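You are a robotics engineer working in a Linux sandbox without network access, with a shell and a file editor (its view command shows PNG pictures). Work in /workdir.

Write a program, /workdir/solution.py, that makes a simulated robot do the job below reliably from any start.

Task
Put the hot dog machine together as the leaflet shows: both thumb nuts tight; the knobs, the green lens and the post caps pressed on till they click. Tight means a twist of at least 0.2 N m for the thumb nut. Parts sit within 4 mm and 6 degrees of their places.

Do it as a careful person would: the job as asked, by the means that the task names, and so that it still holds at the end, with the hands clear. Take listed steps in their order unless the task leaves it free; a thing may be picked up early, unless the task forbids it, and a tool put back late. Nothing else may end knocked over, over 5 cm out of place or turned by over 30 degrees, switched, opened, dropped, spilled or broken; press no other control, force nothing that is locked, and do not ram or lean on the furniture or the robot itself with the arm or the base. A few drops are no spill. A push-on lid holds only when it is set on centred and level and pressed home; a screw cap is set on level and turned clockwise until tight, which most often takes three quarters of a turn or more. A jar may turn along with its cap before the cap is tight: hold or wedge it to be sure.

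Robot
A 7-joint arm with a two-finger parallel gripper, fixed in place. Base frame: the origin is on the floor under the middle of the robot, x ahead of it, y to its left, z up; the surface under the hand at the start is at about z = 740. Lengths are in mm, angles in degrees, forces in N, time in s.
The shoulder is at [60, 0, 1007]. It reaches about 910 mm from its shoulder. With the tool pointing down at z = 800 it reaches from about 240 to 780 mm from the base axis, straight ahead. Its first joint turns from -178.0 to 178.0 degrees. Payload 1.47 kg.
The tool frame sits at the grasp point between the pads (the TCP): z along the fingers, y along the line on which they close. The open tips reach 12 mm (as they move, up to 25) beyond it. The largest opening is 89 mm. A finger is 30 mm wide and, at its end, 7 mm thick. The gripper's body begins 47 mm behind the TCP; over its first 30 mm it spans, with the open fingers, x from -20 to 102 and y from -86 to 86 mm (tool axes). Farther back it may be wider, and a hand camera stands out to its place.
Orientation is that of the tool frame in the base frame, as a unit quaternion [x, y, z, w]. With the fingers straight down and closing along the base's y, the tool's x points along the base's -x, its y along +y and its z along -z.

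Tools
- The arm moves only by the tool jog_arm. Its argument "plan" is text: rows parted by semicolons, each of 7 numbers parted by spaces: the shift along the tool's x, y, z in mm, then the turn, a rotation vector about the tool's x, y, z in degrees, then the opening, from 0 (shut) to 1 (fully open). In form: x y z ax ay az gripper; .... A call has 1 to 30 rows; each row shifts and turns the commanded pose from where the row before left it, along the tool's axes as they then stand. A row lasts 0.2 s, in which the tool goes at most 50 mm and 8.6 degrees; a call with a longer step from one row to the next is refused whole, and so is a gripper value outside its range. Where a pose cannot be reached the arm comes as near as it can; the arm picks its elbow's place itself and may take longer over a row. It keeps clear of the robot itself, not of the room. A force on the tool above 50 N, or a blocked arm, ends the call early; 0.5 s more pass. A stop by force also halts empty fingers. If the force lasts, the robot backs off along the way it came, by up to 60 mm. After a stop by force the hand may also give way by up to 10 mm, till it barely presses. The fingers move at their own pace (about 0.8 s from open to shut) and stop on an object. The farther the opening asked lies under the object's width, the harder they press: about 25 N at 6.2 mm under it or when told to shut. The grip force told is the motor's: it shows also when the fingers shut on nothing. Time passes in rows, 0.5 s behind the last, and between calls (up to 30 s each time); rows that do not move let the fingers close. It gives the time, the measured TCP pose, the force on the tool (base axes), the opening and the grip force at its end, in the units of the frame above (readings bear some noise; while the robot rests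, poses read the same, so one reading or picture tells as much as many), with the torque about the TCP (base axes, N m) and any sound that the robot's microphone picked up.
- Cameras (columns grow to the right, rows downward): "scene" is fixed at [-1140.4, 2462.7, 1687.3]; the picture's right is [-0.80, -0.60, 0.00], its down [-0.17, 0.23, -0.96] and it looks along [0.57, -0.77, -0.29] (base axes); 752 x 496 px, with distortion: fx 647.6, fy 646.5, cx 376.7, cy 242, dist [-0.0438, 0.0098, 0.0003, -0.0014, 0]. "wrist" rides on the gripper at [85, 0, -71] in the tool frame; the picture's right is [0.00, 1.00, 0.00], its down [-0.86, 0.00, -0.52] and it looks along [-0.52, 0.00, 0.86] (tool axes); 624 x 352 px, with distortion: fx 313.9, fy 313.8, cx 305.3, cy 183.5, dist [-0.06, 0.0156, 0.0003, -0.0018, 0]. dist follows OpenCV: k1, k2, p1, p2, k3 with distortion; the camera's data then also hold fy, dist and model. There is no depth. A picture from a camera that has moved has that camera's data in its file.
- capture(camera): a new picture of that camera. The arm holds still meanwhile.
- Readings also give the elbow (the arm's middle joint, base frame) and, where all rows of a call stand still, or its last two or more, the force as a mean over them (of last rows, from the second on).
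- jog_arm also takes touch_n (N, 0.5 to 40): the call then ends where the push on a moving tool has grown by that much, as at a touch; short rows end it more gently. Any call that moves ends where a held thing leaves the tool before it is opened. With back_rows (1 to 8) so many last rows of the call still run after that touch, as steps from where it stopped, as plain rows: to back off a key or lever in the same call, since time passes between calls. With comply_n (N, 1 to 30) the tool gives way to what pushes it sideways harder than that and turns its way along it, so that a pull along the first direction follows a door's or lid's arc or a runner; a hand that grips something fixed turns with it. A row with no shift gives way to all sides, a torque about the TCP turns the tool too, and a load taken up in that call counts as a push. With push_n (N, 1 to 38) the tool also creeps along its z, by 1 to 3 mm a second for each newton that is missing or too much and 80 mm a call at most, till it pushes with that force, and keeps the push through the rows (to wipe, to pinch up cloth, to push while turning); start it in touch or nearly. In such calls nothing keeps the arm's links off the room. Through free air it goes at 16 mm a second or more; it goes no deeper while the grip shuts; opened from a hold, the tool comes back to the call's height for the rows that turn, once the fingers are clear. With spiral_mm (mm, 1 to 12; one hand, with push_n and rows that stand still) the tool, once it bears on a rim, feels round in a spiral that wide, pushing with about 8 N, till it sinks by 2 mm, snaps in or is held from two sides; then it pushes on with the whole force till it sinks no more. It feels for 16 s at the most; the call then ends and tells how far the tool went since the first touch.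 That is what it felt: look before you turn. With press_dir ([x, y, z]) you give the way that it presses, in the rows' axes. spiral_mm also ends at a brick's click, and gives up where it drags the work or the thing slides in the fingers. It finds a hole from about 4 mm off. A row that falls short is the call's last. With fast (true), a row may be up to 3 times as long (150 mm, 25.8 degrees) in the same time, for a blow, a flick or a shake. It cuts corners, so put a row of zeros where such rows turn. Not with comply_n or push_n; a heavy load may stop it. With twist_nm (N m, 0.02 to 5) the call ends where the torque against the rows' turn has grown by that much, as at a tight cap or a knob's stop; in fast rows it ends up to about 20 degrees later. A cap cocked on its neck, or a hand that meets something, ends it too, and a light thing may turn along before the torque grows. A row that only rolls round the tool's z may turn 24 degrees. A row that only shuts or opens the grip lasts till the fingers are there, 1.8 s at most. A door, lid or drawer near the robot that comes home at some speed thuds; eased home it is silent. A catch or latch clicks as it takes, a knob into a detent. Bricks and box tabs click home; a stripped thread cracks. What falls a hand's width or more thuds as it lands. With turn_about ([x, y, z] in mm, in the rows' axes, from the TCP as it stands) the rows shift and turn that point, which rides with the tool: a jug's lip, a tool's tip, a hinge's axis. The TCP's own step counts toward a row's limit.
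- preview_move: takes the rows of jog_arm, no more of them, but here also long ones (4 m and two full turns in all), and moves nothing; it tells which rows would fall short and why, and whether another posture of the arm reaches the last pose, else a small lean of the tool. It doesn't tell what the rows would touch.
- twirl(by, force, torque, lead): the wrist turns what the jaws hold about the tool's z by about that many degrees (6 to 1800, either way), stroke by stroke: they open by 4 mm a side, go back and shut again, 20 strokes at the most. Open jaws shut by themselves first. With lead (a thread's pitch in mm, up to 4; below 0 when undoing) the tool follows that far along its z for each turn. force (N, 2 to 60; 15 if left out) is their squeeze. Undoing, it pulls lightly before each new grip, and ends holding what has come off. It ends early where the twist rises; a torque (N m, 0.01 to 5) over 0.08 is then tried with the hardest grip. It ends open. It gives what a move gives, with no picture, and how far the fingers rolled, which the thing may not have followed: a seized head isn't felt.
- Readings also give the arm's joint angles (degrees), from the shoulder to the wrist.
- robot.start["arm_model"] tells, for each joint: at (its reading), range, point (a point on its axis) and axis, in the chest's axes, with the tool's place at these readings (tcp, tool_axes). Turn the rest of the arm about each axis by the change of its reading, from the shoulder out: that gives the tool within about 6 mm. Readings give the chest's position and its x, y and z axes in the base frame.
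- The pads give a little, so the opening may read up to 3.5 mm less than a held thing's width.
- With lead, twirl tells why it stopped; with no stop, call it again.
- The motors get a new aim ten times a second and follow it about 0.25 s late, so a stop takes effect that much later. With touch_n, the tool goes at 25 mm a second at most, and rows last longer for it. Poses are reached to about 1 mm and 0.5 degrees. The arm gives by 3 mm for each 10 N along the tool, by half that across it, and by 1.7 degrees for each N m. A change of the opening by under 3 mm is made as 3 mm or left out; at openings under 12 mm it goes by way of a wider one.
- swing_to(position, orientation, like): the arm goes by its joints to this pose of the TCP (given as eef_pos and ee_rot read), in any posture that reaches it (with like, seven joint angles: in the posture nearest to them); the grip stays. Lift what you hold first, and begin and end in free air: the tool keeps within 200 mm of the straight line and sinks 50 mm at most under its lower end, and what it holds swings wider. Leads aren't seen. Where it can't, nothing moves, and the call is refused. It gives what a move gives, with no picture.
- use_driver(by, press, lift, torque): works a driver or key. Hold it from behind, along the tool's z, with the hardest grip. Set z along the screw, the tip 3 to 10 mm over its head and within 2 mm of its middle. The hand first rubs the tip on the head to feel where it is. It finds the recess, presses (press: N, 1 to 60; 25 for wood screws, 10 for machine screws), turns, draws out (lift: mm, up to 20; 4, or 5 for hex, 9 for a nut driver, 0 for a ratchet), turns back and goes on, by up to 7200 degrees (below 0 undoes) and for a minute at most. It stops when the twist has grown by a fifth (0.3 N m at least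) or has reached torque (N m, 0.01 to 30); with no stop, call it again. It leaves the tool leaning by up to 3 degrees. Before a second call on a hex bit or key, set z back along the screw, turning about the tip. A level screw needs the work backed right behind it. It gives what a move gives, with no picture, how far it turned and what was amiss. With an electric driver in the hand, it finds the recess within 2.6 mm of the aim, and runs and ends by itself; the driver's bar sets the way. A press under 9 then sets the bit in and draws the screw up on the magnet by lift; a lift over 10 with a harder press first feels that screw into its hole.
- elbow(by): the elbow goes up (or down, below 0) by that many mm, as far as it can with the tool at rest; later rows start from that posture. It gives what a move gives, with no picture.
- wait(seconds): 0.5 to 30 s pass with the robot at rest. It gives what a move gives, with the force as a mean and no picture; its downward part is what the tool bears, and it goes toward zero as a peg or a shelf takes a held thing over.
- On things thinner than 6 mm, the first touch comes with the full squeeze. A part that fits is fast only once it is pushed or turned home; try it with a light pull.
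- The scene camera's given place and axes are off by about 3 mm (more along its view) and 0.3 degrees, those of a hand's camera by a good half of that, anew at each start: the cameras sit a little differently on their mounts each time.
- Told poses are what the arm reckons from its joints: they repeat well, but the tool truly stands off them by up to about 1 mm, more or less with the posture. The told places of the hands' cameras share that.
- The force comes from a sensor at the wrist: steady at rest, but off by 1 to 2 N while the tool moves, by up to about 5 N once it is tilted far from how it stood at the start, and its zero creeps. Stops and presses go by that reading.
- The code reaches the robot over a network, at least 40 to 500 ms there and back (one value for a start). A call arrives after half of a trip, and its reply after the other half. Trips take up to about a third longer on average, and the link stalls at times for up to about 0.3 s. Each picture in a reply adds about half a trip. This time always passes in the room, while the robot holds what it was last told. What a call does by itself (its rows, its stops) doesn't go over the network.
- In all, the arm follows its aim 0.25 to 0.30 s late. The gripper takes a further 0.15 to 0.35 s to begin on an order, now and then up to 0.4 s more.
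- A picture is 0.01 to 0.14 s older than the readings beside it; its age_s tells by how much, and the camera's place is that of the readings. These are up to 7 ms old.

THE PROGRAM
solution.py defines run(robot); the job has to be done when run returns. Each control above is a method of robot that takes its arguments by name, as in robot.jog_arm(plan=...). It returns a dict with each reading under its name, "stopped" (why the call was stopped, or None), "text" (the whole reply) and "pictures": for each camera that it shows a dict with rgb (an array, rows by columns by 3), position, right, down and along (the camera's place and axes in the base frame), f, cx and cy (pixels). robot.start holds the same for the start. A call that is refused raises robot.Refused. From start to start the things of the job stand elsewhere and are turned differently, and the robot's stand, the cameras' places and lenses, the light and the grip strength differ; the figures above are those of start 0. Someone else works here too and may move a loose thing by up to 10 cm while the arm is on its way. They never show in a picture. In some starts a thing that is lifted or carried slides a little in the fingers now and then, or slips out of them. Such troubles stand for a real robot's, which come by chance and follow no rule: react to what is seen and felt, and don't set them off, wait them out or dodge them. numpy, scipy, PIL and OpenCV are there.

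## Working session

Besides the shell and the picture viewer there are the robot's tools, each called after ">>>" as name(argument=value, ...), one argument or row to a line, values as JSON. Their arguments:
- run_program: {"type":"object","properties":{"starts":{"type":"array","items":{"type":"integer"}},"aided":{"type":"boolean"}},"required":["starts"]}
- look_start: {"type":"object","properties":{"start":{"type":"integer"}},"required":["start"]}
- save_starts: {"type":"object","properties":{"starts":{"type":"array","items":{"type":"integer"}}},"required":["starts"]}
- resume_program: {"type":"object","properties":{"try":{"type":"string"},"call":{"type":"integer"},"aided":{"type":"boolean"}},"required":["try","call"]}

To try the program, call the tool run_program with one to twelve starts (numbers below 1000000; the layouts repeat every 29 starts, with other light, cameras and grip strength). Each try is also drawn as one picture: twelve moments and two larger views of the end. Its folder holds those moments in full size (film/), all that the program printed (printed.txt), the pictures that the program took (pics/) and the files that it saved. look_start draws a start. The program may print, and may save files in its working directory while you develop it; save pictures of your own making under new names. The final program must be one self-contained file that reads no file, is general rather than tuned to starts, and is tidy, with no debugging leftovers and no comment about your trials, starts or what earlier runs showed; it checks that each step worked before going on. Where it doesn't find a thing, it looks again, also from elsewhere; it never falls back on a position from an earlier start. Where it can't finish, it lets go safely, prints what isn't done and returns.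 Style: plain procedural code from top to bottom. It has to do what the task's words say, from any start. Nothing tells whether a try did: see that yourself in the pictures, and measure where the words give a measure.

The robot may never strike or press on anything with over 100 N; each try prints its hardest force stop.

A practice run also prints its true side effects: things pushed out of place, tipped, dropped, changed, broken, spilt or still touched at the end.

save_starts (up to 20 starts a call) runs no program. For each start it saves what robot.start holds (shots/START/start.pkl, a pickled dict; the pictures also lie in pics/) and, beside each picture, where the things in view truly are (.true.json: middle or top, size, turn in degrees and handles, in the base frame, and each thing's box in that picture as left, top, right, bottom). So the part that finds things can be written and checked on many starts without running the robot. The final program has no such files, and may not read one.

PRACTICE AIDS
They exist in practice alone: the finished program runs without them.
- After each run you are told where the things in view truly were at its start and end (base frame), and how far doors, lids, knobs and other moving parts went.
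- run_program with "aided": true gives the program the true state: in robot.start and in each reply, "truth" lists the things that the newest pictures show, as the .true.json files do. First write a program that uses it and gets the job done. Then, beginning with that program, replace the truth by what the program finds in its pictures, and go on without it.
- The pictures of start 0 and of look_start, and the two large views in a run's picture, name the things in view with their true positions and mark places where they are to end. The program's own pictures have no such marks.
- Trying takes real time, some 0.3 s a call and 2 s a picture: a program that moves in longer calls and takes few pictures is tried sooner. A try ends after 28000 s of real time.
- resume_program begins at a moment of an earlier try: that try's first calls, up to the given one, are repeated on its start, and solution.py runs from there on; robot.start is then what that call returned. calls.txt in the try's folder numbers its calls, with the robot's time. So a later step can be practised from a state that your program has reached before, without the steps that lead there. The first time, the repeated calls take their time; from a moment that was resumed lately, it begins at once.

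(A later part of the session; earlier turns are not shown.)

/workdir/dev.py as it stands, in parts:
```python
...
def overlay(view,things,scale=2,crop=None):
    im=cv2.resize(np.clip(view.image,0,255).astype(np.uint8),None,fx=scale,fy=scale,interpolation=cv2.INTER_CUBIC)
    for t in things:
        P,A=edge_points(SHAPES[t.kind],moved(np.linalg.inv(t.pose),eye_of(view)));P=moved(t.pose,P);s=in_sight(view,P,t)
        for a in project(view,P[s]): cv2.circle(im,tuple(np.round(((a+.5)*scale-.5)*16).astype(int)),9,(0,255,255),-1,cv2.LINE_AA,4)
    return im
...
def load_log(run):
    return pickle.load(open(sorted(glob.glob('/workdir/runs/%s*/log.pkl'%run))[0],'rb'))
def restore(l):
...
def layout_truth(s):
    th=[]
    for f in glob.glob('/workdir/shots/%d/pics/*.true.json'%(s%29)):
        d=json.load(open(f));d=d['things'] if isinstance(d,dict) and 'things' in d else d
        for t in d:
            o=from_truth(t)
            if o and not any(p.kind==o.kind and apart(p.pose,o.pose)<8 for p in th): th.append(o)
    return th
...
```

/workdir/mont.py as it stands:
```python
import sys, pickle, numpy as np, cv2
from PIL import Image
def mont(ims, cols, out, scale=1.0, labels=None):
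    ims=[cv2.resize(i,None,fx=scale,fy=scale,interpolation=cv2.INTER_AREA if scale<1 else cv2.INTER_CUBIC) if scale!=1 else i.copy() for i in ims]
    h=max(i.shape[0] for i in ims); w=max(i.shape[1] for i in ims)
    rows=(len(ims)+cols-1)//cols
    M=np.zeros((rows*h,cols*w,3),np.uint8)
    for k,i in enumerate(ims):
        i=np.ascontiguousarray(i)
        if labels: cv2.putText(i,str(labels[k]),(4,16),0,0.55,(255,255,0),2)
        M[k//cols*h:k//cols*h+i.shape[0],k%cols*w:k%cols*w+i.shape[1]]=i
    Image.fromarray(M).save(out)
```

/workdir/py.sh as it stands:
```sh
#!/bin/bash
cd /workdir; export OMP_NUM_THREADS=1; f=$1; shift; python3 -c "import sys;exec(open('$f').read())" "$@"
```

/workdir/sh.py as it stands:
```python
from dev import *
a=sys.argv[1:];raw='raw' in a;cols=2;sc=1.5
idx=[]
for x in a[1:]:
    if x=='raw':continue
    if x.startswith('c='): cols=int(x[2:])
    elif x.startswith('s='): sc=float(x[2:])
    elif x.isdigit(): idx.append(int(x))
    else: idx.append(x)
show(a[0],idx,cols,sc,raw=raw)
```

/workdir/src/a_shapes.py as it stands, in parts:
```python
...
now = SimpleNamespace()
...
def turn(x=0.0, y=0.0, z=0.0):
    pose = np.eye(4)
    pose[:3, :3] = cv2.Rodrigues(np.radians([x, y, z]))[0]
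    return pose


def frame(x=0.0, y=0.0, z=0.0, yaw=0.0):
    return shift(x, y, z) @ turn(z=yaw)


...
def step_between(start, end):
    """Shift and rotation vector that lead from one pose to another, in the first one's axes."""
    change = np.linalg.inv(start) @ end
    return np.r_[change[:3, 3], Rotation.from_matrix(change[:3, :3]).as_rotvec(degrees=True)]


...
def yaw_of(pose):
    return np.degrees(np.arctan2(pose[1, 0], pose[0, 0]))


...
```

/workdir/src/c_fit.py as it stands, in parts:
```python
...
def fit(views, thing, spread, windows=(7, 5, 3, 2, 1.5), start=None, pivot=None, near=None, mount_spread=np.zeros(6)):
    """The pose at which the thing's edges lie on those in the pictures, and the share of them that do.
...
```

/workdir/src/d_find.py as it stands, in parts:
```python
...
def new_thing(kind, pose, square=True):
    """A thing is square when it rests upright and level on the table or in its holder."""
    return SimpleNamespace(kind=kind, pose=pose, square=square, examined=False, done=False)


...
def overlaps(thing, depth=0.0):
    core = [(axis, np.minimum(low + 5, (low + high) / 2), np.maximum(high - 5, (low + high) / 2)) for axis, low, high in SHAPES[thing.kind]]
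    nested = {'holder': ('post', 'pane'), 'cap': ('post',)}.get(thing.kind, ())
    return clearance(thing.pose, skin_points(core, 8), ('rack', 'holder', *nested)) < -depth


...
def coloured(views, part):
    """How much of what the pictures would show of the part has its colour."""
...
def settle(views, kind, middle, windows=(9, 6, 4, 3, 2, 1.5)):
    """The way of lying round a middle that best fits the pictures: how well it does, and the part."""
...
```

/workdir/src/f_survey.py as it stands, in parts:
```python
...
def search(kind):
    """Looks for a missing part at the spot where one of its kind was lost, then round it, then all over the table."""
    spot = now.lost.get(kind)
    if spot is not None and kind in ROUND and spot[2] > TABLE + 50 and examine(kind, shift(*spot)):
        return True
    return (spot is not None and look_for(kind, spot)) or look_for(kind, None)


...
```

```bash
cd /workdir; cat src/d_find.py
```

```text
# ---------------------------------------------------------------- finding things

def patch(x0, x1, y0, y1):
    return np.stack(np.meshgrid(np.arange(x0, x1 + 0.1, 2), np.arange(y0, y1 + 0.1, 2)), -1).reshape(-1, 2)


def fourfold(points):
    return np.vstack([points * signs for signs in product((-1, 1), repeat=2)])


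def ring(inner, outer):
    points = patch(-outer, outer, -outer, outer)
    return points[np.abs(np.hypot(*points.T) - (inner + outer) / 2) <= (outer - inner) / 2]


def bar(colour, height, length, width):
    """The look of a long thing: its colour on it, also at its ends, and not beside it on either side."""
    x, y = length / 2, width / 2
    return [(colour, height, fourfold(patch(0, x - 3, 0, y - 3))), (colour, height, fourfold(patch(x - 40, x - 3, 0, y - 3))),
            ('not ' + colour, height, patch(-x, x, y + 6, y + 10)), ('not ' + colour, height, patch(-x, x, -y - 10, -y - 6))]


# How each kind looks from above: the turns to try, and colours that are there (or not) at a height and at points of it.
LOOKS = {
    'machine': (360, [('red', 85, fourfold(patch(146, 162, 0, 86))), ('red', 54, patch(-120, 120, -154, -110)),
                      ('not red', 54, fourfold(patch(0, 90, 0, 50))), ('not red', 54, patch(-160, 160, -190, -176))]),
    'leaflet': (360, [('steel', 8, patch(-200, 200, 6, 14)), ('table', 0, patch(-200, 200, -20, -8)),
                      ('red', 24, patch(120, 190, 8, 14)), ('table', 0, patch(222, 236, 0, 30))]),
    'holder': (180, bar('wood', 8, 410, 36) + [('not wood', 8, fourfold(patch(212, 240, 0, 14)))]),
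    'rack': (180, [('wood', 16, patch(-76, -68, -118, 118)), ('wood', 16, patch(68, 76, -118, 118)),
                   ('not wood', 16, fourfold(patch(88, 100, 0, 118)))]),
    'tray': (180, bar('dark', 12, 242, 162) + [('steel', 26, patch(-30, 30, -2, 2))]),
    'cover': (180, bar('dark', 20, 190, 42)[:2] + [('not dark', 20, fourfold(patch(0, 94, 26, 30))), ('not dark', 20, fourfold(patch(102, 108, 0, 14)))]),
    'roller': (180, bar('steel', 12, 215, 24) + [('not steel', 12, fourfold(patch(114, 140, 10, 14)))]),
    'strip': (180, bar('white', 28, 176, 12) + [('not white', 28, fourfold(patch(96, 116, 0, 4)))]),
    'knob': (1, [('dark', 16, ring(12, 16)), ('steel', 20, ring(0, 6)), ('not dark', 8, ring(26, 30))]),
    'nut': (1, [('brass', 12, ring(6, 10)), ('not brass', 8, ring(20, 24))]),
    'cap': (1, [('red', 12, ring(0, 10)), ('not red', 8, ring(20, 24)), ('not red', 8, ring(26, 40))]),
    'lens': (1, [('green', 12, ring(0, 6)), ('not green', 8, ring(16, 20))]),
}
# How a part may rest in the outline that was found for it.
RESTS = {'cover': [shift(y=-7), turn(z=180) @ shift(y=-7)], 'roller': [shift(x, 0, 12) for x in (0, -7, 7)]}
STANDING_SPREAD = {'post': [3, 3, 0, 1, 1, 0], 'pane': [2, 1, 0, 3, 0, 0.7]}
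# The leans that a fit starts from, since one edge of the pane's top is easily taken for the other.
LEANS = {'post': [turn()], 'pane': [turn(x=lean) for lean in (0, -2.5, 2.5)]}
HOLDER_SLOTS = {'post': [frame(-187, 0, 8), frame(187, 0, 8, 180)], 'pane': [frame(z=8)]}
# The heights at which a post may come to stand: table, holder, rack, panel and cover.
FOOTINGS = (0, 8, 23, 55, 108)
ALIKE = [('tray', 'cover', 'knob'), ('strip', 'roller', 'post', 'pane'), ('machine', 'cap')]
MOUNT_SPREAD = [2, 2, 3, 0.2, 0.2, 0.2]


def outlines(view, shape, pose):
    """For each solid of a shape, how high it reaches and its outline in the picture."""
    clouds = [moved(pose, skin_points([solid], 12)) for solid in shape]
    return [(cloud[:, 2].max(), cv2.convexHull(project(view, cloud).astype(np.int32))) for cloud in clouds]


def known_in(view, sought):
    """For each pixel, how high the known thing reaches that it shows, and whether that has the colour of the kind that is sought."""
    alike = next((kinds for kinds in ALIKE if sought in kinds), (sought,)) + ('leaflet',)
    solids = [(top, outline, thing.kind) for thing in now.things[1:] for top, outline in outlines(view, SHAPES[thing.kind], thing.pose)]
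    solids += [(2000, outline, 'finger') for _, outline in outlines(view, finger_shape(view.opening), view.tool)]
    tops, same = np.zeros((2,) + view.image.shape[:2], np.float32)
    for top, outline, kind in sorted(solids, key=lambda solid: solid[0]):
        cv2.fillConvexPoly(tops, outline, top)
        if kind in alike or kind != 'pane':
            cv2.fillConvexPoly(same, outline, kind in alike)
    return np.where(cv2.dilate(tops, np.ones((7, 7))) == 2000, 2000, tops), cv2.dilate(same, np.ones((7, 7)))


def colours_of(view):
    """For each colour, how much each pixel has it, judged against the table's own colour."""
    red, green, blue = np.log((view.image + 4) / (now.table_colour + 4)).transpose(2, 0, 1).astype(np.float32)
    light, warm, cool = (red + green + blue) / 3, red - green, blue - green

    def ramp(values, none, full):
        return np.clip((values - none) / (full - none), 0, 1)

    grey = ramp(cool, 0.04, 0.1) * ramp(warm, 0.2, 0.1)
    return {'red': ramp(warm, 0.2, 0.4) * ramp(cool, -0.3, -0.15), 'green': ramp(warm, -0.2, -0.4),
            'brass': ramp(cool, -0.4, -0.6) * ramp(warm, 0.5, 0.35), 'wood': ramp(warm, 0.07, 0.14) * ramp(warm, 0.45, 0.3) * ramp(cool, -0.04, -0.12),
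            'dark': ramp(light + 0.3 * (1 - grey), -0.15, -0.45) * ramp(warm, 0.3, 0.15), 'steel': grey * ramp(light, -0.75, -0.45),
            'pale': grey * ramp(light, -0.3, 0.2), 'white': grey * ramp(light, 0.2, 0.45), 'table': ramp(np.hypot(warm, cool), 0.13, 0.08)}


def clues(view, sought):
    """The picture's colours, with that of a sought part dimmed where a known thing explains it, and the known things' heights."""
    colours, (tops, same) = colours_of(view), known_in(view, sought)
    if sought in ROUGH_LOOKS:
        colours[colour_of(sought)] *= 1 - 0.8 * same
    return colours, tops


def chart(views, middle, half, cell, sought=None):
    """A square of the table round the middle, on which the pictures' colours are laid out at any height."""
    steps = np.arange(-half, half + 1, cell)
    grid = np.stack(np.meshgrid(middle[0] + steps, middle[1] + steps, [TABLE]), -1)[:, :, 0]
    return SimpleNamespace(views=views, grid=grid, cell=cell, clues=[clues(view, sought) for view in views], layers={})


def layer(area, colour, height):
    """How much each cell has a colour in the mean of the pictures that show it; for its lack, one picture is proof enough."""
    if (colour, height) not in area.layers:
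        name, shares, seen = colour.split()[-1], [], []
        for view, (colours, tops) in zip(area.views, area.clues):
            pixels = project(view, area.grid + [0, 0, height]).astype(np.float32)
            shares.append(sample(colours[name], pixels))
            seen.append(cv2.remap(tops, pixels, None, cv2.INTER_NEAREST, borderValue=2000) < TABLE + height + 12)
        shares, seen = np.array(shares), np.array(seen)
        area.layers[name, height] = (shares * seen).sum(0) / np.maximum(seen.sum(0), 1, dtype=np.float32)
        area.layers['not ' + name, height] = np.where(seen.any(0), ((1 - shares) * seen).max(0), np.float32(0.7))
    return area.layers[colour, height]


def candidates(area, look, heights=(0,), possible=1.0):
    """The poses at which the colours match a look, each with its score, from the best one down."""
    turns, terms = look
    reach = max(np.abs(points).max() for _, _, points in terms)
    best, best_yaw, best_height = np.zeros((3,) + area.grid.shape[:2])
    possible = possible * (np.abs(np.linalg.norm(area.grid[..., :2] - SHOULDER[:2], axis=2) - 560) < 400)
    for yaw in np.arange(0, turns, np.degrees(1.5 * area.cell / reach)):
        scores = [possible] * len(heights)
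        for colour, height, points in terms:
            cells = np.round(points @ turn(z=yaw)[:2, :2].T / area.cell).astype(int)
            low = np.minimum(cells.min(0), 0)
            kernel = np.zeros(np.maximum(cells.max(0), 0)[::-1] - low[::-1] + 1, np.float32)
            np.add.at(kernel, tuple((cells - low).T[::-1]), 1 / len(cells))
            scores = [score * cv2.filter2D(layer(area, colour, height + raised), -1, kernel, anchor=(-low).tolist(), borderType=cv2.BORDER_CONSTANT)
                      for score, raised in zip(scores, heights)]
        for score, raised in zip(scores, heights):
            best_yaw[score > best], best_height[score > best] = yaw, raised
            best = np.maximum(best, score)
    while best.max() > 0.03:
        at = np.unravel_index(best.argmax(), best.shape)
        pose = frame(*area.grid[at] + [0, 0, best_height[at]], best_yaw[at])
        yield best[at], pose
        best[(np.abs(moved(np.linalg.inv(pose), area.grid)[..., :2]) < np.abs(terms[0][2]).max(0) + [14, 7]).all(2)] = 0


def new_thing(kind, pose, square=True):
    """A thing is square when it rests upright and level on the table or in its holder."""
    return SimpleNamespace(kind=kind, pose=pose, square=square, examined=False, done=False)


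def flat_spread(kind, far=4.0):
    """How far a thing that rests on something level may be off."""
    return [far, far, 0, 0, 0, 0 if kind in ROUND else far / 2]


def overlaps(thing, depth=0.0):
    core = [(axis, np.minimum(low + 5, (low + high) / 2), np.maximum(high - 5, (low + high) / 2)) for axis, low, high in SHAPES[thing.kind]]
    nested = {'holder': ('post', 'pane'), 'cap': ('post',)}.get(thing.kind, ())
    return clearance(thing.pose, skin_points(core, 8), ('rack', 'holder', *nested)) < -depth


def find(area, kind, wanted, heights=(0,)):
    """Adds up to so many new upright things of the kind to the known ones, by their colours and then by their edges."""
    options, found, rests = [], [], RESTS.get(kind, [np.eye(4)])
    on_table = cv2.blur(layer(area, 'table', 0), (200 // area.cell,) * 2) > 0.08
    for height in heights:
        free = (pose for pose in candidates(area, LOOKS[kind], [height], on_table) if not overlaps(new_thing(kind, pose[1] @ rests[0])))
        for (score, pose), rest in product(islice(free, wanted + 4), rests):
            thing = new_thing(kind, pose @ rest)
            if score > 0.06:
                thing.pose, quality = fit(area.views, thing, flat_spread(kind))
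                options.append((score * quality ** 3, quality, thing))
    for merit, quality, thing in sorted(options, key=lambda option: -option[0]):
        if len(found) < wanted and quality > 0.3 and merit > 0.015 and not overlaps(thing):
            found.append(thing)
            now.things.append(thing)
    return found


# ---------------------------------------------------------------- parts that may lie in any way

def blob(colour, inner, outer):
    """The look of a small thing: its colour on it, and not on any side of it."""
    around = ring(outer + 9, outer + 13)
    return 1, [(colour, 0, ring(inner, outer))] + [('not ' + colour, 0, around[around @ way > 0.7 * outer + 7]) for way in fourfold(np.array([[0.7, 0.7]]))]


def streak(colour, length, width):
    return 180, bar(colour, 0, length, width) + [('not ' + colour, 0, fourfold(patch(length / 2 + 8, length / 2 + 14, 0, width / 2)))]


def leaning_post(slope):
    """The look of a post that rises at a slope."""
    spots = [(round(along * np.sin(np.radians(slope)), -1), along * np.cos(np.radians(slope))) for along in (0, -58, 58)]
    return 360, ([('steel', rise, ring(0, 5) + [run, 0]) for rise, run in spots]
                 + [('not steel', rise, ring(0, 3) + [run, side]) for (rise, run), side in product(spots[1:], (-20, 20))])


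# How each kind looks round its middle, however it lies.
ROUGH_LOOKS = {
    'tray': (180, [('dark', 0, fourfold(patch(0, 118, 10, 78))), ('steel', 13, patch(-34, 34, -2, 2)), ('not steel', 13, fourfold(patch(0, 60, 14, 30)))]),
    'strip': streak('pale', 176, 16),
    'roller': (180, bar('steel', 0, 215, 24) + [('not steel', 0, fourfold(patch(114, 140, 10, 14)))]),
    'cover': streak('dark', 190, 38),
    'nut': blob('brass', 0, 8),
    'lens': blob('green', 0, 4),
    'knob': blob('dark', 11, 15),
    'post': streak('steel', 150, 18),
    'cap': blob('red', 0, 8),
}
# The turns about its middle that take an upright part to the ways in which it can lie.
ON_SIDE = [turn(z=yaw) @ turn(y=90) for yaw in range(0, 360, 45)]
LIES = {kind: [turn(), turn(x=180)] + ON_SIDE for kind in ROUND} | {
    'tray': [turn()],
    'strip': [shift(x) @ turn(x=roll) for x in (0, -11, 11) for roll in (0, 90, -90)],
    'roller': [shift(x) for x in (0, -6, 6)],
    'cover': [side @ turn(x=roll) for side in (turn(), turn(z=180)) for roll in (0, -45, 90, 180)],
    'post': [shift(x) @ side for x in (0, -8, 8) for side in ON_SIDE[::4]],
}


def colour_of(kind):
    return ROUGH_LOOKS[kind][1][0][0]


def coloured(views, part):
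    """How much of what the pictures would show of the part has its colour."""
    shares = []
    for view in views:
        points = skin_of(part.kind)
        points = moved(part.pose, points[~hidden(SHAPES[part.kind], points, moved(np.linalg.inv(part.pose), eye_of(view)))])
        pixels = project(view, points + 0.15 * (middle_of(part.kind, part.pose) - points) * (part.kind in ROUND))[in_sight(view, points, part)]
        shares += list(sample(clues(view, part.kind)[0][colour_of(part.kind)], pixels[None])[0]) if len(pixels) else []
    return np.mean(shares) if shares else 0.0


def settle(views, kind, middle, windows=(9, 6, 4, 3, 2, 1.5)):
    """The way of lying round a middle that best fits the pictures: how well it does, and the part."""
    options, centre = [], shift(*-np.mean(bounds(kind), 0))
    yaw, slope = (15, 15) if kind in ROUND else (3, 5)
    for lie in LIES[kind]:
        pose = middle @ lie @ centre
        levels = [resting(kind, pose, height) for height in (TABLE, TABLE + 12)[:1 + (kind == 'roller')]]
        for level in levels:
            if abs(level[2, 3] - pose[2, 3]) < 25:
                part = new_thing(kind, level, square=tilt_of(level) < 1)
                part.pose, quality = fit(views, part, [5, 5, 0, 0, 0, yaw], windows, pivot=shift(*middle_of(kind, level)))
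                options.append((quality + 0.05, part))
        for tip in (0,) if middle[2, 3] < TABLE + 25 else (0, -2 * slope, 2 * slope):
            part = new_thing(kind, middle @ turn(y=tip) @ lie @ centre, square=False)
            part.pose, quality = fit(views, part, [5, 5, 6, 15 * (kind != 'roller'), slope, yaw], windows, pivot=middle)
            if all(np.abs(moved(part.pose - level, skin_of(kind))[:, 2]).max() > 4.5 for level in levels):
                options.append((quality, part))
    for quality, part in sorted(options, key=lambda option: -option[0]):
        if not overlaps(part, 4) and moved(part.pose, skin_of(kind))[:, 2].min() > TABLE - 4:
            return quality * min(coloured(views, part) / 0.3, 1), part
    return 0.0, None


def upright_posts(area):
    """Where a post may stand upright; it mirrors what is round it, and only its top shows as steel."""
    for footing in FOOTINGS:
        tops = takewhile(lambda option: option[0] > 0.5, candidates(area, blob('steel', 0, 6), [footing + 150]))
        feet = (shift(z=-150) @ top for _, top in tops if within_table(top[:3, 3]) > -25)
        borne = (foot for foot in feet if not footing or clearance(foot, np.zeros((1, 3))) < 5)
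        yield from islice((foot for foot in borne if not overlaps(new_thing('post', foot))), 4)


def sift(area, kind, spot):
    """Yields the likeliest places of a part that is not among the known ones; the nearer the spot, the likelier."""
    forward, doubtful = turn(z=now.ahead)[:2, 0], []
    likely = area.grid[..., :2] @ forward > (now.outline @ forward).min() - 25
    if spot is not None:
        likely = likely / (1 + ((area.grid[..., :2] - spot[:2]) ** 2).sum(2) / 350 ** 2)
    searches = [(0, [12]), (0, range(20, 150, 10))]
    if kind == 'post':
        searches += [(30, range(40, 150, 10)), (50, range(60, 150, 10))]
    for slope, heights in searches:
        found = candidates(area, leaning_post(slope) if slope else ROUGH_LOOKS[kind], heights, likely)
        free = (option for option in found if clearance(option[1], np.eye(3)[[2]] * 3, ('rack', 'holder')) > -4.5)
        for score, middle in islice(free, 2 if slope else 4):
            quality, part = settle(area.views, kind, middle @ turn(y=-slope), (7, 4, 2.5, 1.5))
            if quality > 0.33:
                middle = frame(*middle_of(kind, part.pose), yaw_of(middle)) @ turn(y=-slope)
                if quality > 0.65:
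                    yield middle
                else:
                    doubtful.append((score ** 0.5 * quality ** 2, middle))
    yield from (middle for _, middle in sorted(doubtful, key=lambda option: -option[0]))
```

```bash
cd /workdir; python3 - <<'E'
from dev import *
L=load_log('054_start273')
for i,l in enumerate(L[60:100],60):
    print(i, l.get('call') if isinstance(l,dict) else type(l), [k for k in l.keys()][:8] if i==60 else '')
E
sed -n 35,70p dev.py
```

```text
60 239 ['tag', 'call', 'pic', 'tool', 'opening', 'mount', 'truth', 'colour']
61 242 
62 245 
63 248 
64 252 
65 267 
66 287 
67 312 
68 314 
69 317 
70 321 
71 324 
72 327 
73 333 
74 335 
75 337 
76 340 
77 342 
78 344 
79 346 
80 348 
81 350 
82 354 
83 356 
84 359 
85 363 
86 365 
87 367 
88 371 
89 373 
90 375 
91 379 
92 410 
93 413 
94 416 
95 419 
96 422 
97 425 
98 428 
99 457 
def load_log(run):
    return pickle.load(open(sorted(glob.glob('/workdir/runs/%s*/log.pkl'%run))[0],'rb'))
def restore(l):
    pic=dict(l['pic']);pic['rgb']=cv2.imdecode(pic['rgb'],1)[...,::-1]
    now.mount=l['mount'];v=make_view(pic,l['tool'][:3,3],l['opening']);now.held=None;now.things=[];now.table_colour=l['colour'];v.tag=l['tag'];v.truth=l['truth']
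    for k,p,h,d in l['things']:
        t=SimpleNamespace(kind=k,pose=p,done=d,square=True,examined=False);now.things.append(t)
        if k=='machine': now.machine=t
        if h: now.held=t;now.grasp=np.linalg.inv(v.tool)@p
    if hasattr(now,'machine'):
        p=now.machine.pose;now.ahead=bearing(p[:3,3])+(yaw_of(p)-bearing(p[:3,3]))%180-90
        if len(now.things)>1: now.outline=cv2.convexHull(np.vstack([moved(t.pose,skin_of(t.kind))[:,:2] for t in now.things[1:]]).astype(np.float32))
    return v
def show(run,idx,cols=2,scale=1.5,out='/workdir/tmp/a.png',raw=False):
    L=load_log(run);ims=[];lab=[]
    for i,l in enumerate(L):
        if (i in idx) or any(isinstance(k,str) and k in l['tag'] for k in idx):
            v=restore(l);ims.append(overlay(v,[] if raw else [t for t in now.things if t.kind!='stand'],scale));lab.append('%d %s'%(i,l['tag']))
    mont(ims,cols,out,1,lab)
def layout_truth(s):
    th=[]
    for f in glob.glob('/workdir/shots/%d/pics/*.true.json'%(s%29)):
        d=json.load(open(f));d=d['things'] if isinstance(d,dict) and 'things' in d else d
        for t in d:
            o=from_truth(t)
            if o and not any(p.kind==o.kind and apart(p.pose,o.pose)<8 for p in th): th.append(o)
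    return th
def full_truth(name,th):
    return th+[o for o in layout_truth(int(name.split('start')[1])) if not any(p.kind==o.kind and apart(p.pose,o.pose)<8 for p in th)]
def pic_view(run,i,opening=89.0):
    from PIL import Image
    d=json.load(open('/workdir/runs/%s/pics/%03d_wrist.json'%(run,i)));d['rgb']=np.array(Image.open('/workdir/runs/%s/pics/%03d_wrist.png'%(run,i)).convert('RGB'))
    R=Rotation.from_matrix(np.array([d['right'],d['down'],d['along']]).T@CAMERA[:3,:3].T).as_matrix()
    v=make_view(d,np.array(d['position'])-R@CAMERA[:3,3],opening);v.n=i;return v
def pic_ids(run): return sorted(int(os.path.basename(f).split('_')[0]) for f in glob.glob('/workdir/runs/%s/pics/*_wrist.json'%run))
```

```bash
cd /workdir; python3 sh.py 054_start273 67 68 69 70 71 72 raw s=1.4 c=2
```

```text
(no output)
```

View /workdir/tmp/a.png

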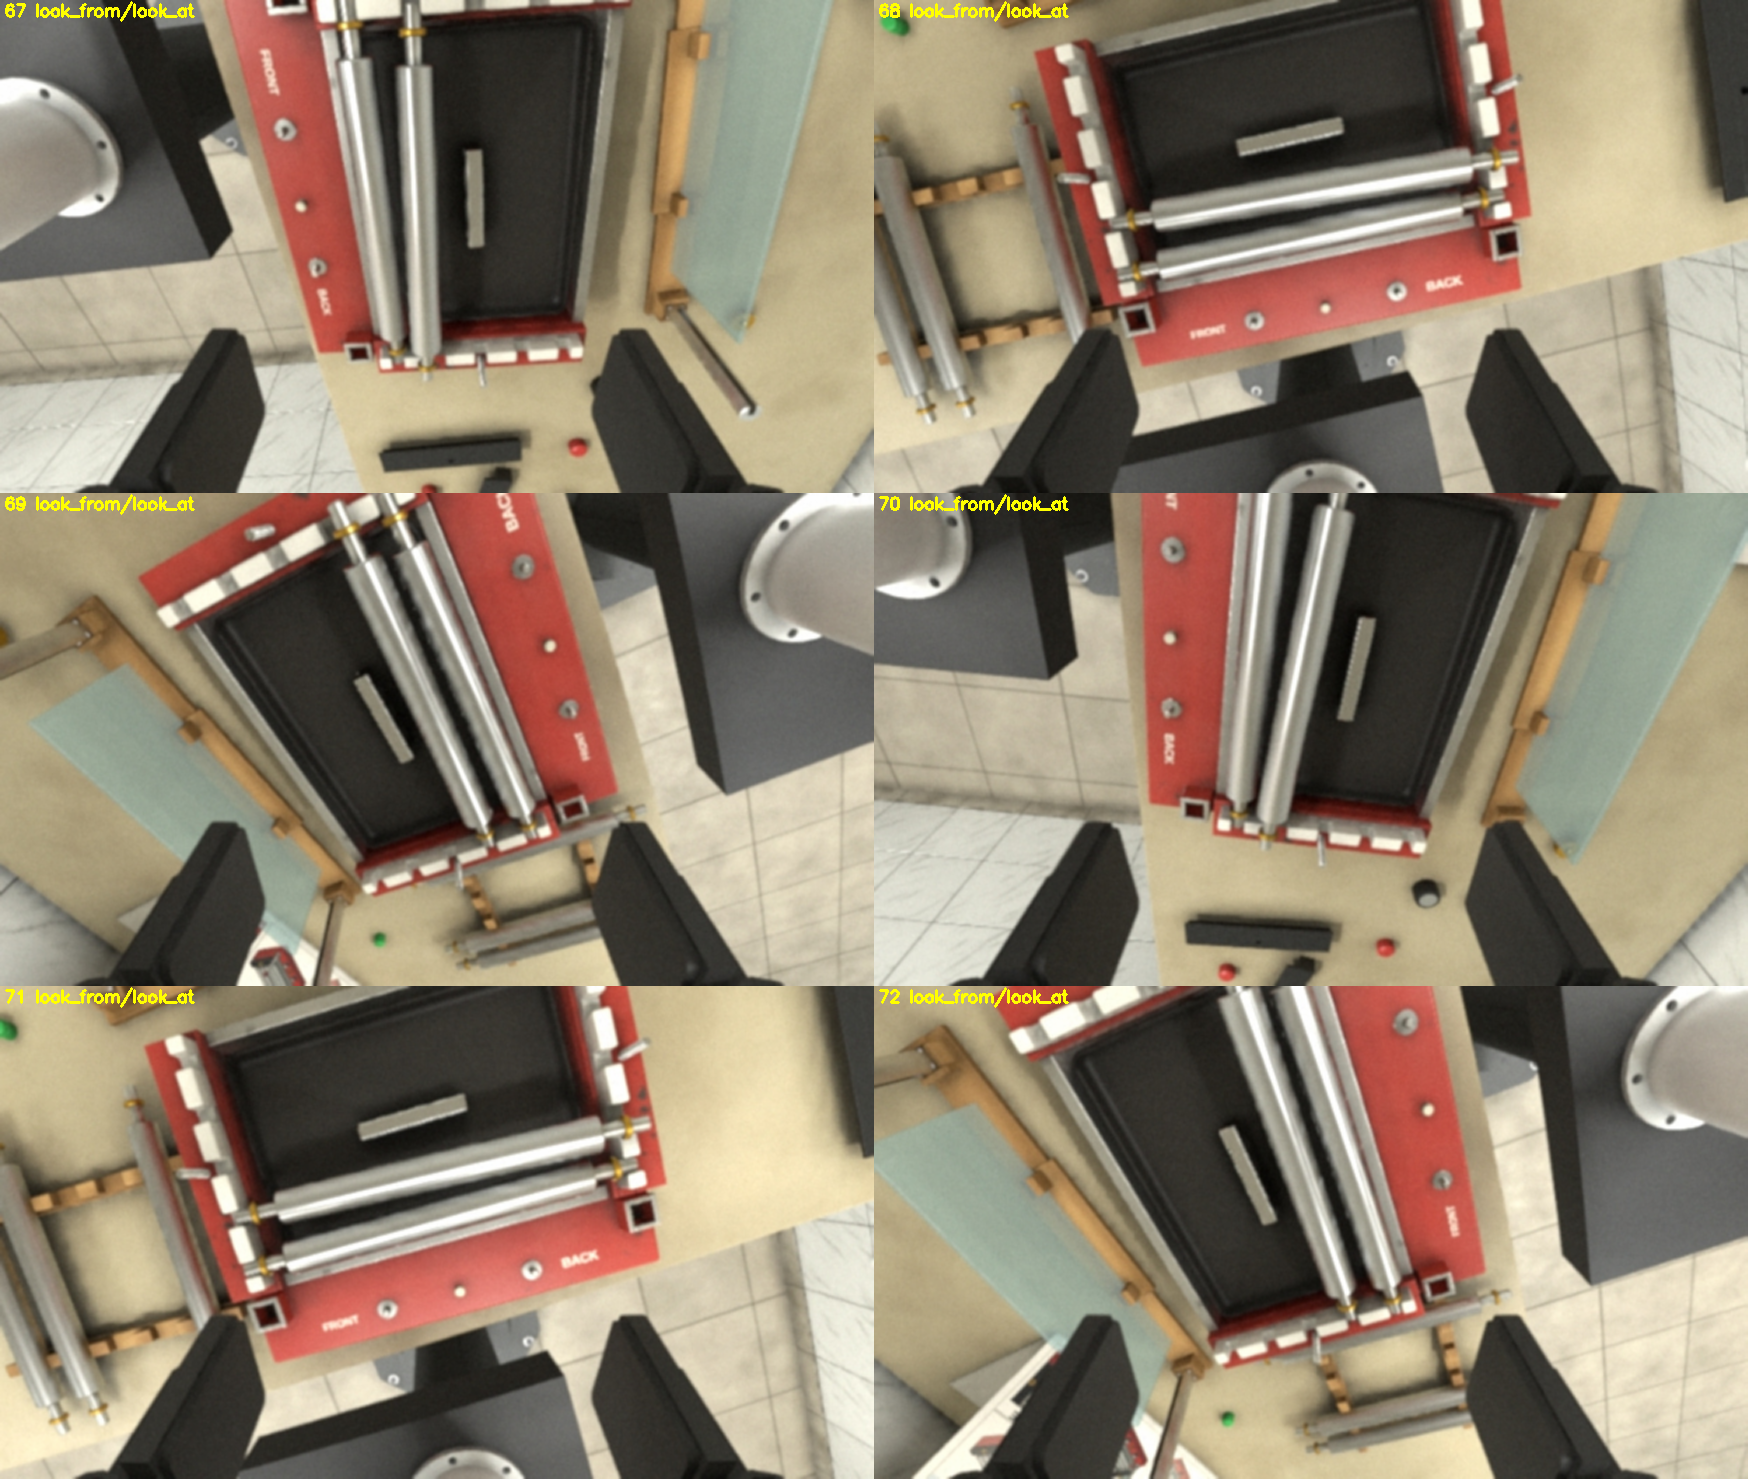

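```bash
cd /workdir; cat src/c_fit.py; grep -n "roller" src/a_shapes.py
```

```text
# ---------------------------------------------------------------- pictures

# The share of edges that can show at all, as some are black on black.
VISIBLE_EDGES = {'tray': 0.65, 'knob': 0.85}


def take_view():
    return make_view(now.robot.capture(camera='wrist')['pictures']['wrist'], now.reply['eef_pos'], now.reply['opening'])


def make_view(picture, position, opening):
    """The camera's axes are told more finely than the tool's, but its place is better reckoned from the tool's."""
    tool = shift(*position)
    tool[:3, :3] = Rotation.from_matrix(np.array([picture['right'], picture['down'], picture['along']]).T @ CAMERA[:3, :3].T).as_matrix()
    image = cv2.GaussianBlur(np.asarray(picture['rgb'], np.float32), (0, 0), 0.6)
    return SimpleNamespace(image=image, camera=tool @ CAMERA, tool=tool, opening=opening, focal=np.array([picture['f'], picture['fy']]),
                           centre=np.array([picture['cx'], picture['cy']]), bend=picture['dist'])


def eye_of(view):
    return (view.camera @ now.mount)[:3, 3]


def project(view, points, mount=None):
    """Where points show in the picture; those behind the camera or far aside land outside it."""
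    local = moved(np.linalg.inv(view.camera @ (now.mount if mount is None else mount)), points)
    depth = np.maximum(local[..., 2], 1e-3)
    x, y = np.clip(local[..., 0] / depth, -1.6, 1.6), np.clip(local[..., 1] / depth, -1.2, 1.2)
    k1, k2, p1, p2 = view.bend[:4]
    r2 = x * x + y * y
    scale = 1 + k1 * r2 + k2 * r2 * r2
    bent = np.stack([x * scale + 2 * p1 * x * y + p2 * (r2 + 2 * x * x), y * scale + 2 * p2 * x * y + p1 * (r2 + 2 * y * y)], -1)
    return bent * view.focal + view.centre


def sample(image, pixels, smooth=cv2.INTER_LINEAR):
    return cv2.remap(image, pixels.astype(np.float32), None, smooth, borderMode=cv2.BORDER_REPLICATE)


def in_sight(view, points, thing=None):
    """Which points are in the picture and hidden neither by the fingers nor by another thing."""
    pixels, eye = project(view, points), eye_of(view)
    seen = (pixels > 3).all(1) & (pixels < np.array(view.image.shape[1::-1]) - 4).all(1)
    screens = [(finger_shape(view.opening), view.tool, 1.5)]
    screens += [(SHAPES[other.kind], other.pose, -0.15) for other in now.things if other is not thing and other.kind not in ('stand', 'pane', 'rack')]
    for shape, pose, swell in screens:
        back = np.linalg.inv(pose)
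        seen[seen] = ~hidden(shape, moved(back, points[seen]), moved(back, eye), swell)
    return seen


def match_edges(view, points, along, window):
    """The nearest clear edge in the picture across each point: its pixel, its normal and how clear it is."""
    pixels = project(view, points)
    tangent = project(view, points + 0.5 * along) - pixels
    normal = tangent[:, ::-1] * [-1, 1] / (np.linalg.norm(tangent, axis=1, keepdims=True) + 1e-9)
    offsets = np.arange(-window - 1, window + 1.01, 0.25)
    profile = sample(view.image, pixels[:, None] + offsets[:, None] * normal[:, None], cv2.INTER_CUBIC)
    slope, offsets = profile[:, 4:] - profile[:, :-4], offsets[2:-2]
    total, count = slope.copy(), np.ones(len(points))
    for k in (-2, -1, 1, 2):
        same = (np.linalg.norm(np.roll(points, k, 0) - points, axis=1) < 3.3 * abs(k)) & ((np.roll(along, k, 0) * along).sum(1) > 0.8)
        total += np.roll(slope, k, 0) * same[:, None, None]
        count += same
    strength = np.linalg.norm(total, axis=2) / count[:, None]
    left, middle, right = strength[:, :-2], strength[:, 1:-1], strength[:, 2:]
    peaks = np.where((middle >= left) & (middle > right), middle, 0)
    best = np.arange(len(points)), (np.sqrt(peaks) * np.exp(-(offsets[1:-1] / window) ** 2)).argmax(1)
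    fine = np.clip(0.5 * (left - right)[best] / ((left - 2 * middle + right)[best] - 1e-9), -0.5, 0.5)
    return pixels + normal * (offsets[1:-1][best[1]] + 0.25 * fine)[:, None], normal, np.clip(peaks[best] / 20, 0, 1)


def fit(views, thing, spread, windows=(7, 5, 3, 2, 1.5), start=None, pivot=None, near=None, mount_spread=np.zeros(6)):
    """The pose at which the thing's edges lie on those in the pictures, and the share of them that do.

    spread tells how far it may be shifted and turned in its own axes or those of the pivot, and mount_spread
    the same for the camera on its mount. With near, only the edges round that point count.
    """
    start = thing.pose if start is None else start
    pivot = start if pivot is None else pivot
    spread, riding = np.r_[spread, mount_spread], np.linalg.inv(pivot) @ start
    free, change, mount = np.flatnonzero(spread), np.zeros(12), now.mount
    for window in windows:
        pose, pairs = pivot @ step_pose(change[:6]) @ riding, []
        for view in views:
            points, along = edge_points(SHAPES[thing.kind], moved(np.linalg.inv(pose), eye_of(view)))
            seen = in_sight(view, moved(pose, points), thing)
            if seen.sum() > 5:
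                pixels, normal, weight = match_edges(view, moved(pose, points[seen]), along[seen] @ pose[:3, :3].T, window)
                focus = np.ones(seen.sum()) if near is None else np.exp(-(np.linalg.norm(moved(pose, points[seen]) - near, axis=1) / 130) ** 2)
                pairs.append((view, points[seen], pixels, normal, weight, focus))
        if not pairs:
            return start, 0.0

        def misses(values):
            tried, tried_mount = pivot @ step_pose(values[:6]) @ riding, mount @ step_pose(values[6:])
            return np.concatenate([((project(view, moved(tried, points), tried_mount) - pixels) * normal).sum(1)
                                   for view, points, pixels, normal, _, _ in pairs])

        weight, focus = (np.concatenate([pair[i] for pair in pairs]) for i in (4, 5))
        for _ in range(3):
            miss = misses(change)
            slopes = np.array([(misses(change + 1e-3 * np.eye(12)[i]) - miss) / 1e-3 for i in free])
            trust = weight * focus / (1 + (4 * miss / window) ** 2)
            change[free] -= np.linalg.solve(slopes * trust @ slopes.T + np.diag(spread[free] ** -2.0),
                                            slopes @ (trust * miss) + change[free] / spread[free] ** 2)
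        now.mount = mount @ step_pose(change[6:])
    on_edge = (np.abs(misses(change)) < 0.8) & (weight > 0.25)
    return pivot @ step_pose(change[:6]) @ riding, (on_edge * focus).sum() / max(focus.sum(), 15) / VISIBLE_EDGES.get(thing.kind, 1)


def best_fit(views, thing, spread, starts, **options):
    """The best of the fits from several starting poses."""
    return max((fit(views, thing, spread, start=start, **options) for start in starts), key=lambda option: option[1])


126:    'roller': [rod(12, -107.5, 107.5), rod(4.5, -141, 141), rod(8, -128, -125), rod(8, 125, 128)],
```

```bash
cd /workdir; cat > tmp/r273.py <<'E'
from dev import *
L=load_log('054_start273')
th=layout_truth(273)
for t in th:
    if t.kind in('roller','rack','machine'): print(t.kind,np.round(t.pose[:3,3],1),round(yaw_of(t.pose),1))
for i in (65,66,91):
    v=restore(L[i])
    print(i,[(np.round(t.pose[:3,3],1).tolist(),round(yaw_of(t.pose),1)) for t in now.things if t.kind=='roller'])
vs=[restore(L[i]) for i in (70,71,72)]
now.daring=1
m=now.machine.pose
mid=frame(391,-63,838,yaw_of(m))
q,p=settle(vs,'roller',mid)
print(q,np.round(np.linalg.inv(m)@p.pose,2), coloured(vs,p))
for x in range(-12,13,3):
    p=new_thing('roller',m@frame(x,-36,100),False)
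    pose,q=fit(vs,p,[5,5,6,0,5,3],(9,6,4,3,2,1.5))
    p.pose=pose
    print(x,round(q,2),np.round(step_between(m,pose),1),overlaps(p,4),round(coloured(vs,p),2))
E
./py.sh tmp/r273.py
```

```text
machine [431.5 -64.7 740. ] -93.0
roller [405. 336. 764.] -3.0
roller [402. 294. 764.] -3.0
roller [400. 250. 764.] -3.0
roller [397. 204. 764.] -3.0
roller [395. 160. 764.] -3.0
65 [([394.6, 158.1, 764.0], np.float64(176.5)), ([405.1, 334.1, 764.0], np.float64(176.6)), ([402.7, 292.2, 764.0], np.float64(176.6)), ([400.1, 248.4, 764.0], np.float64(176.6)), ([397.3, 202.2, 764.0], np.float64(176.5))]
66 [([394.6, 158.1, 764.0], np.float64(176.5)), ([405.1, 334.1, 764.0], np.float64(176.6)), ([402.7, 292.2, 764.0], np.float64(176.6)), ([400.1, 248.4, 764.0], np.float64(176.6)), ([358.2, -62.6, 835.0], np.float64(-92.6))]
91 [([394.6, 158.1, 764.0], np.float64(176.5)), ([405.1, 334.1, 764.0], np.float64(176.6)), ([402.7, 292.2, 764.0], np.float64(176.6)), ([358.2, -62.6, 835.0], np.float64(-92.6))]
0.3624454148471616 [[  0.99   0.02  -0.12   4.81]
 [ -0.02   1.     0.   -39.6 ]
 [  0.12  -0.     0.99  97.19]
 [  0.     0.     0.     1.  ]] 0.69283164
-12 0.27 [-11.1 -36.1  97.6  -0.   -0.9  -0.4] False 0.62
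-9 0.28 [ -9.6 -36.3 100.3  -0.   -0.7  -0.4] False 0.61
-6 0.28 [ -6.3 -36.1  96.3   0.   -1.1  -0.3] False 0.63
-3 0.33 [  0.5 -35.9  94.8   0.    1.3  -0.1] False 0.62
0 0.32 [  3.8 -36.7  94.9   0.    1.7  -0.8] False 0.66
3 0.31 [  4.  -37.   99.4   0.   -0.7  -1. ] False 0.63
6 0.32 [  4.2 -37.2 100.2  -0.   -3.3  -0.4] False 0.63
9 0.31 [  4.2 -37.  100.1   0.   -5.2  -1.1] False 0.64
12 0.31 [  9.  -37.   99.5  -0.   -3.   -1.2] False 0.64
```

```bash
cd /workdir; cat > tmp/r273b.py <<'E'
from dev import *
L=load_log('054_start273')
vs=[restore(L[i]) for i in (70,71,72)]
m=now.machine.pose
r1=[t for t in now.things if t.kind=='roller' and t.done][0]
print('seated',fit(vs,r1,[.01,.01,.01,0,0,0],(1.5,))[1], step_between(m,fit(vs,r1,[3,3,3,0,2,2],(3,2,1.5))[0]).round(1),fit(vs,r1,[3,3,3,0,2,2],(3,2,1.5))[1])
p=new_thing('roller',m@frame(6,-36,102)@turn(y=-3),False)
pose,q=fit(vs,p,[3,3,3,0,2,2],(3,2,1.5));p.pose=pose
print(q,step_between(m,pose).round(1))
ims=[overlay(v,[p,r1],3) for v in vs[:2]]
mont([ims[1][250:900,300:1850]],1,'/workdir/tmp/a.png',1,['a'])
v=restore(L[66])
print(step_between(frame(400,250,764,177),[t for t in now.things if t.kind=='roller'][3].pose))
mont([ims[1][150:700,300:1850],overlay(v,[t for t in now.things if t.kind=='roller'],2.4)],1,'/workdir/tmp/a.png',1,['a','b'])
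E
./py.sh tmp/r273b.py
```

```text
seated 0.3388888888888889 [ -0.8 -71.8  94.3   0.   -1.1   0.2] 0.35333333333333333
0.28258602711157454 [  6.2 -36.5 102.5   0.   -3.3  -0.1]
[-0.17  1.62  0.    0.    0.   -0.43]
```

View /workdir/tmp/a.png

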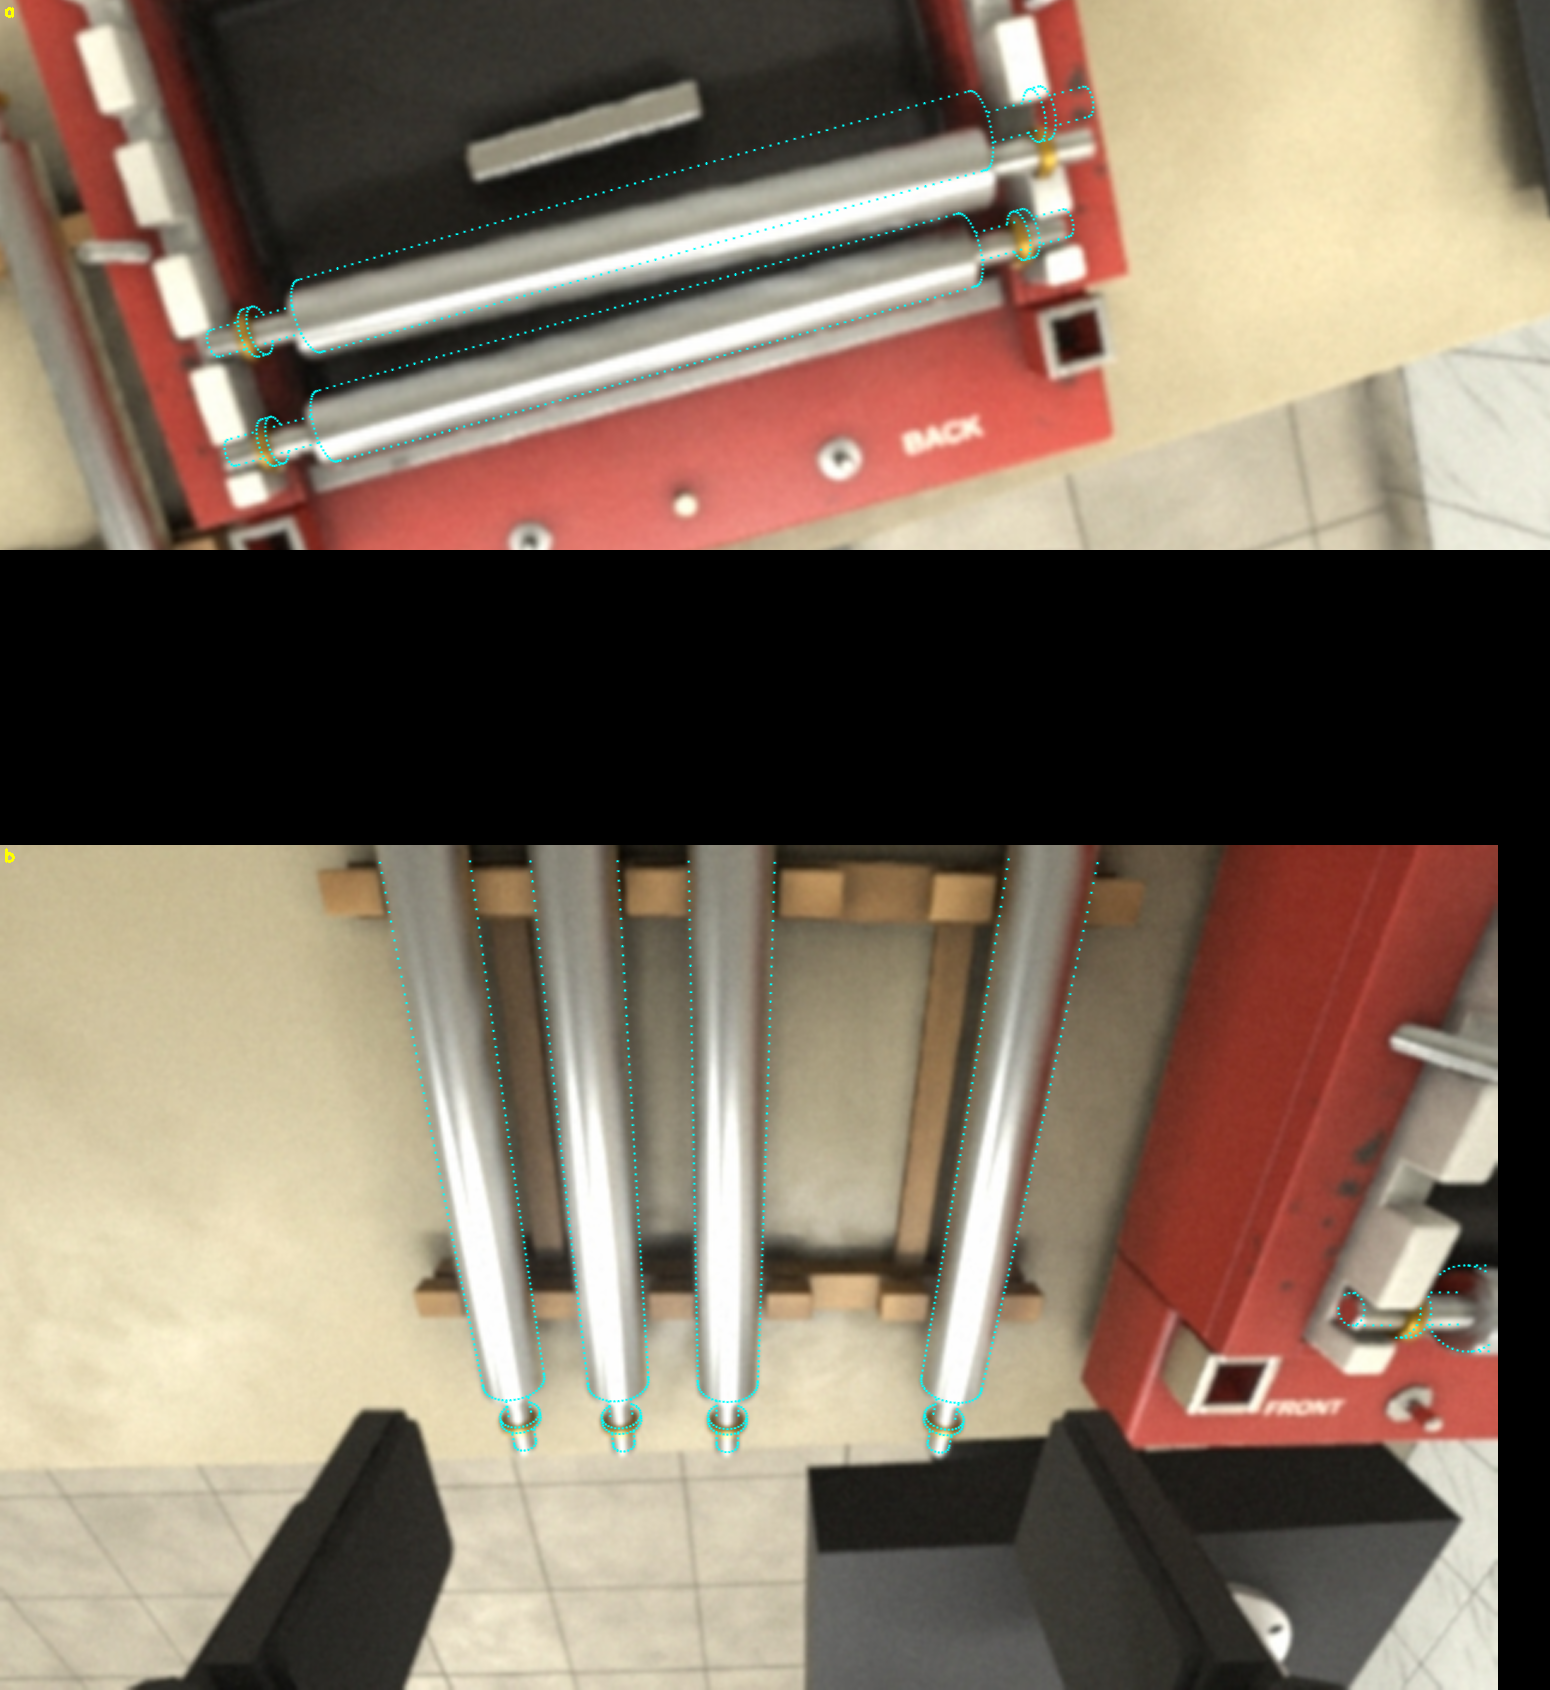

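```bash
cd /workdir; cat > tmp/rh.py <<'E'
import glob,re,numpy as np
rows=[]
for f in sorted(glob.glob('runs/0[3-5]*/notes.txt')):
    ls=open(f).read().split('\n');kind=None;seq=[]
    mq=[l for l in ls if 'fit survey machine' in l]
    for l in ls+['== x at']:
        m=re.search(r'== (\w+) at',l)
        if m:
            if kind=='roller' and seq: rows.append((f.split('/')[1],seq))
            kind=m.group(1);seq=[]
        elif kind=='roller':
            m=re.search(r'(feel_down|push_down) \w+ \[(.*)\]',l)
            if m: seq.append((m.group(1)[0],[float(x) for x in m.group(2).split()][:3]))
            m=re.search(r'excess (\S+)',l)
            if m: seq.append(('e',float(m.group(1))))
    if mq: print(f.split('/')[1][:3]+f.split('start')[1][:-10],mq[-1].split()[-1],end='; ')
print()
print(len(rows))
for r,s in rows:
    if any(k=='p' for k,_ in s) and not r.startswith('054_start273'): print(r,s)
E
python3 tmp/rh.py | cut -c1-2500
```

```text
033136 q0.76; 039145 q0.81; 039148 q0.81; 039149 q0.77; 039150 q0.83; 039152 q0.82; 039153 q0.77; 039157 q0.84; 039158 q0.86; 039164 q0.80; 039165 q0.85; 041145 q0.84; 041164 q0.81; 042204 q0.81; 042205 q0.78; 042209 q0.87; 042212 q0.79; 042213 q0.76; 042214 q0.83; 042217 q0.84; 042218 q0.84; 042219 q0.77; 042220 q0.84; 042221 q0.85; 042224 q0.82; 043145 q0.81; 043153 q0.78; 043164 q0.80; 043204 q0.83; 043219 q0.79; 04397 q0.74; 044225 q0.80; 044226 q0.85; 044227 q0.77; 044228 q0.82; 044229 q0.85; 044230 q0.83; 044231 q0.84; 044232 q0.84; 044235 q0.83; 044236 q0.78; 044237 q0.81; 044239 q0.84; 054254 q0.84; 054263 q0.85; 054273 q0.64; 054274 q0.82; 054281 q0.80; 054290 q0.82; 054291 q0.84; 054296 q0.84; 054299 q0.82; 054301 q0.84; 054304 q0.85; 054306 q0.84; 
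250
039_start157 [('f', [0.1, -1.4, 2.3]), ('p', [2.3, 0.3, 2.3]), ('e', -0.4)]
039_start157 [('f', [-0.3, -0.5, 3.1]), ('p', [-1.9, 0.6, 3.0]), ('e', -0.4)]
044_start226 [('f', [-0.2, 0.9, 9.4]), ('p', [1.3, -0.2, 3.8]), ('e', -0.7)]
044_start231 [('f', [-0.0, 1.2, 2.6]), ('p', [-1.2, 1.2, 2.3]), ('e', -0.4)]
054_start304 [('f', [0.7, 0.4, 7.6]), ('p', [1.5, -0.6, 1.8]), ('e', 0.1)]
```

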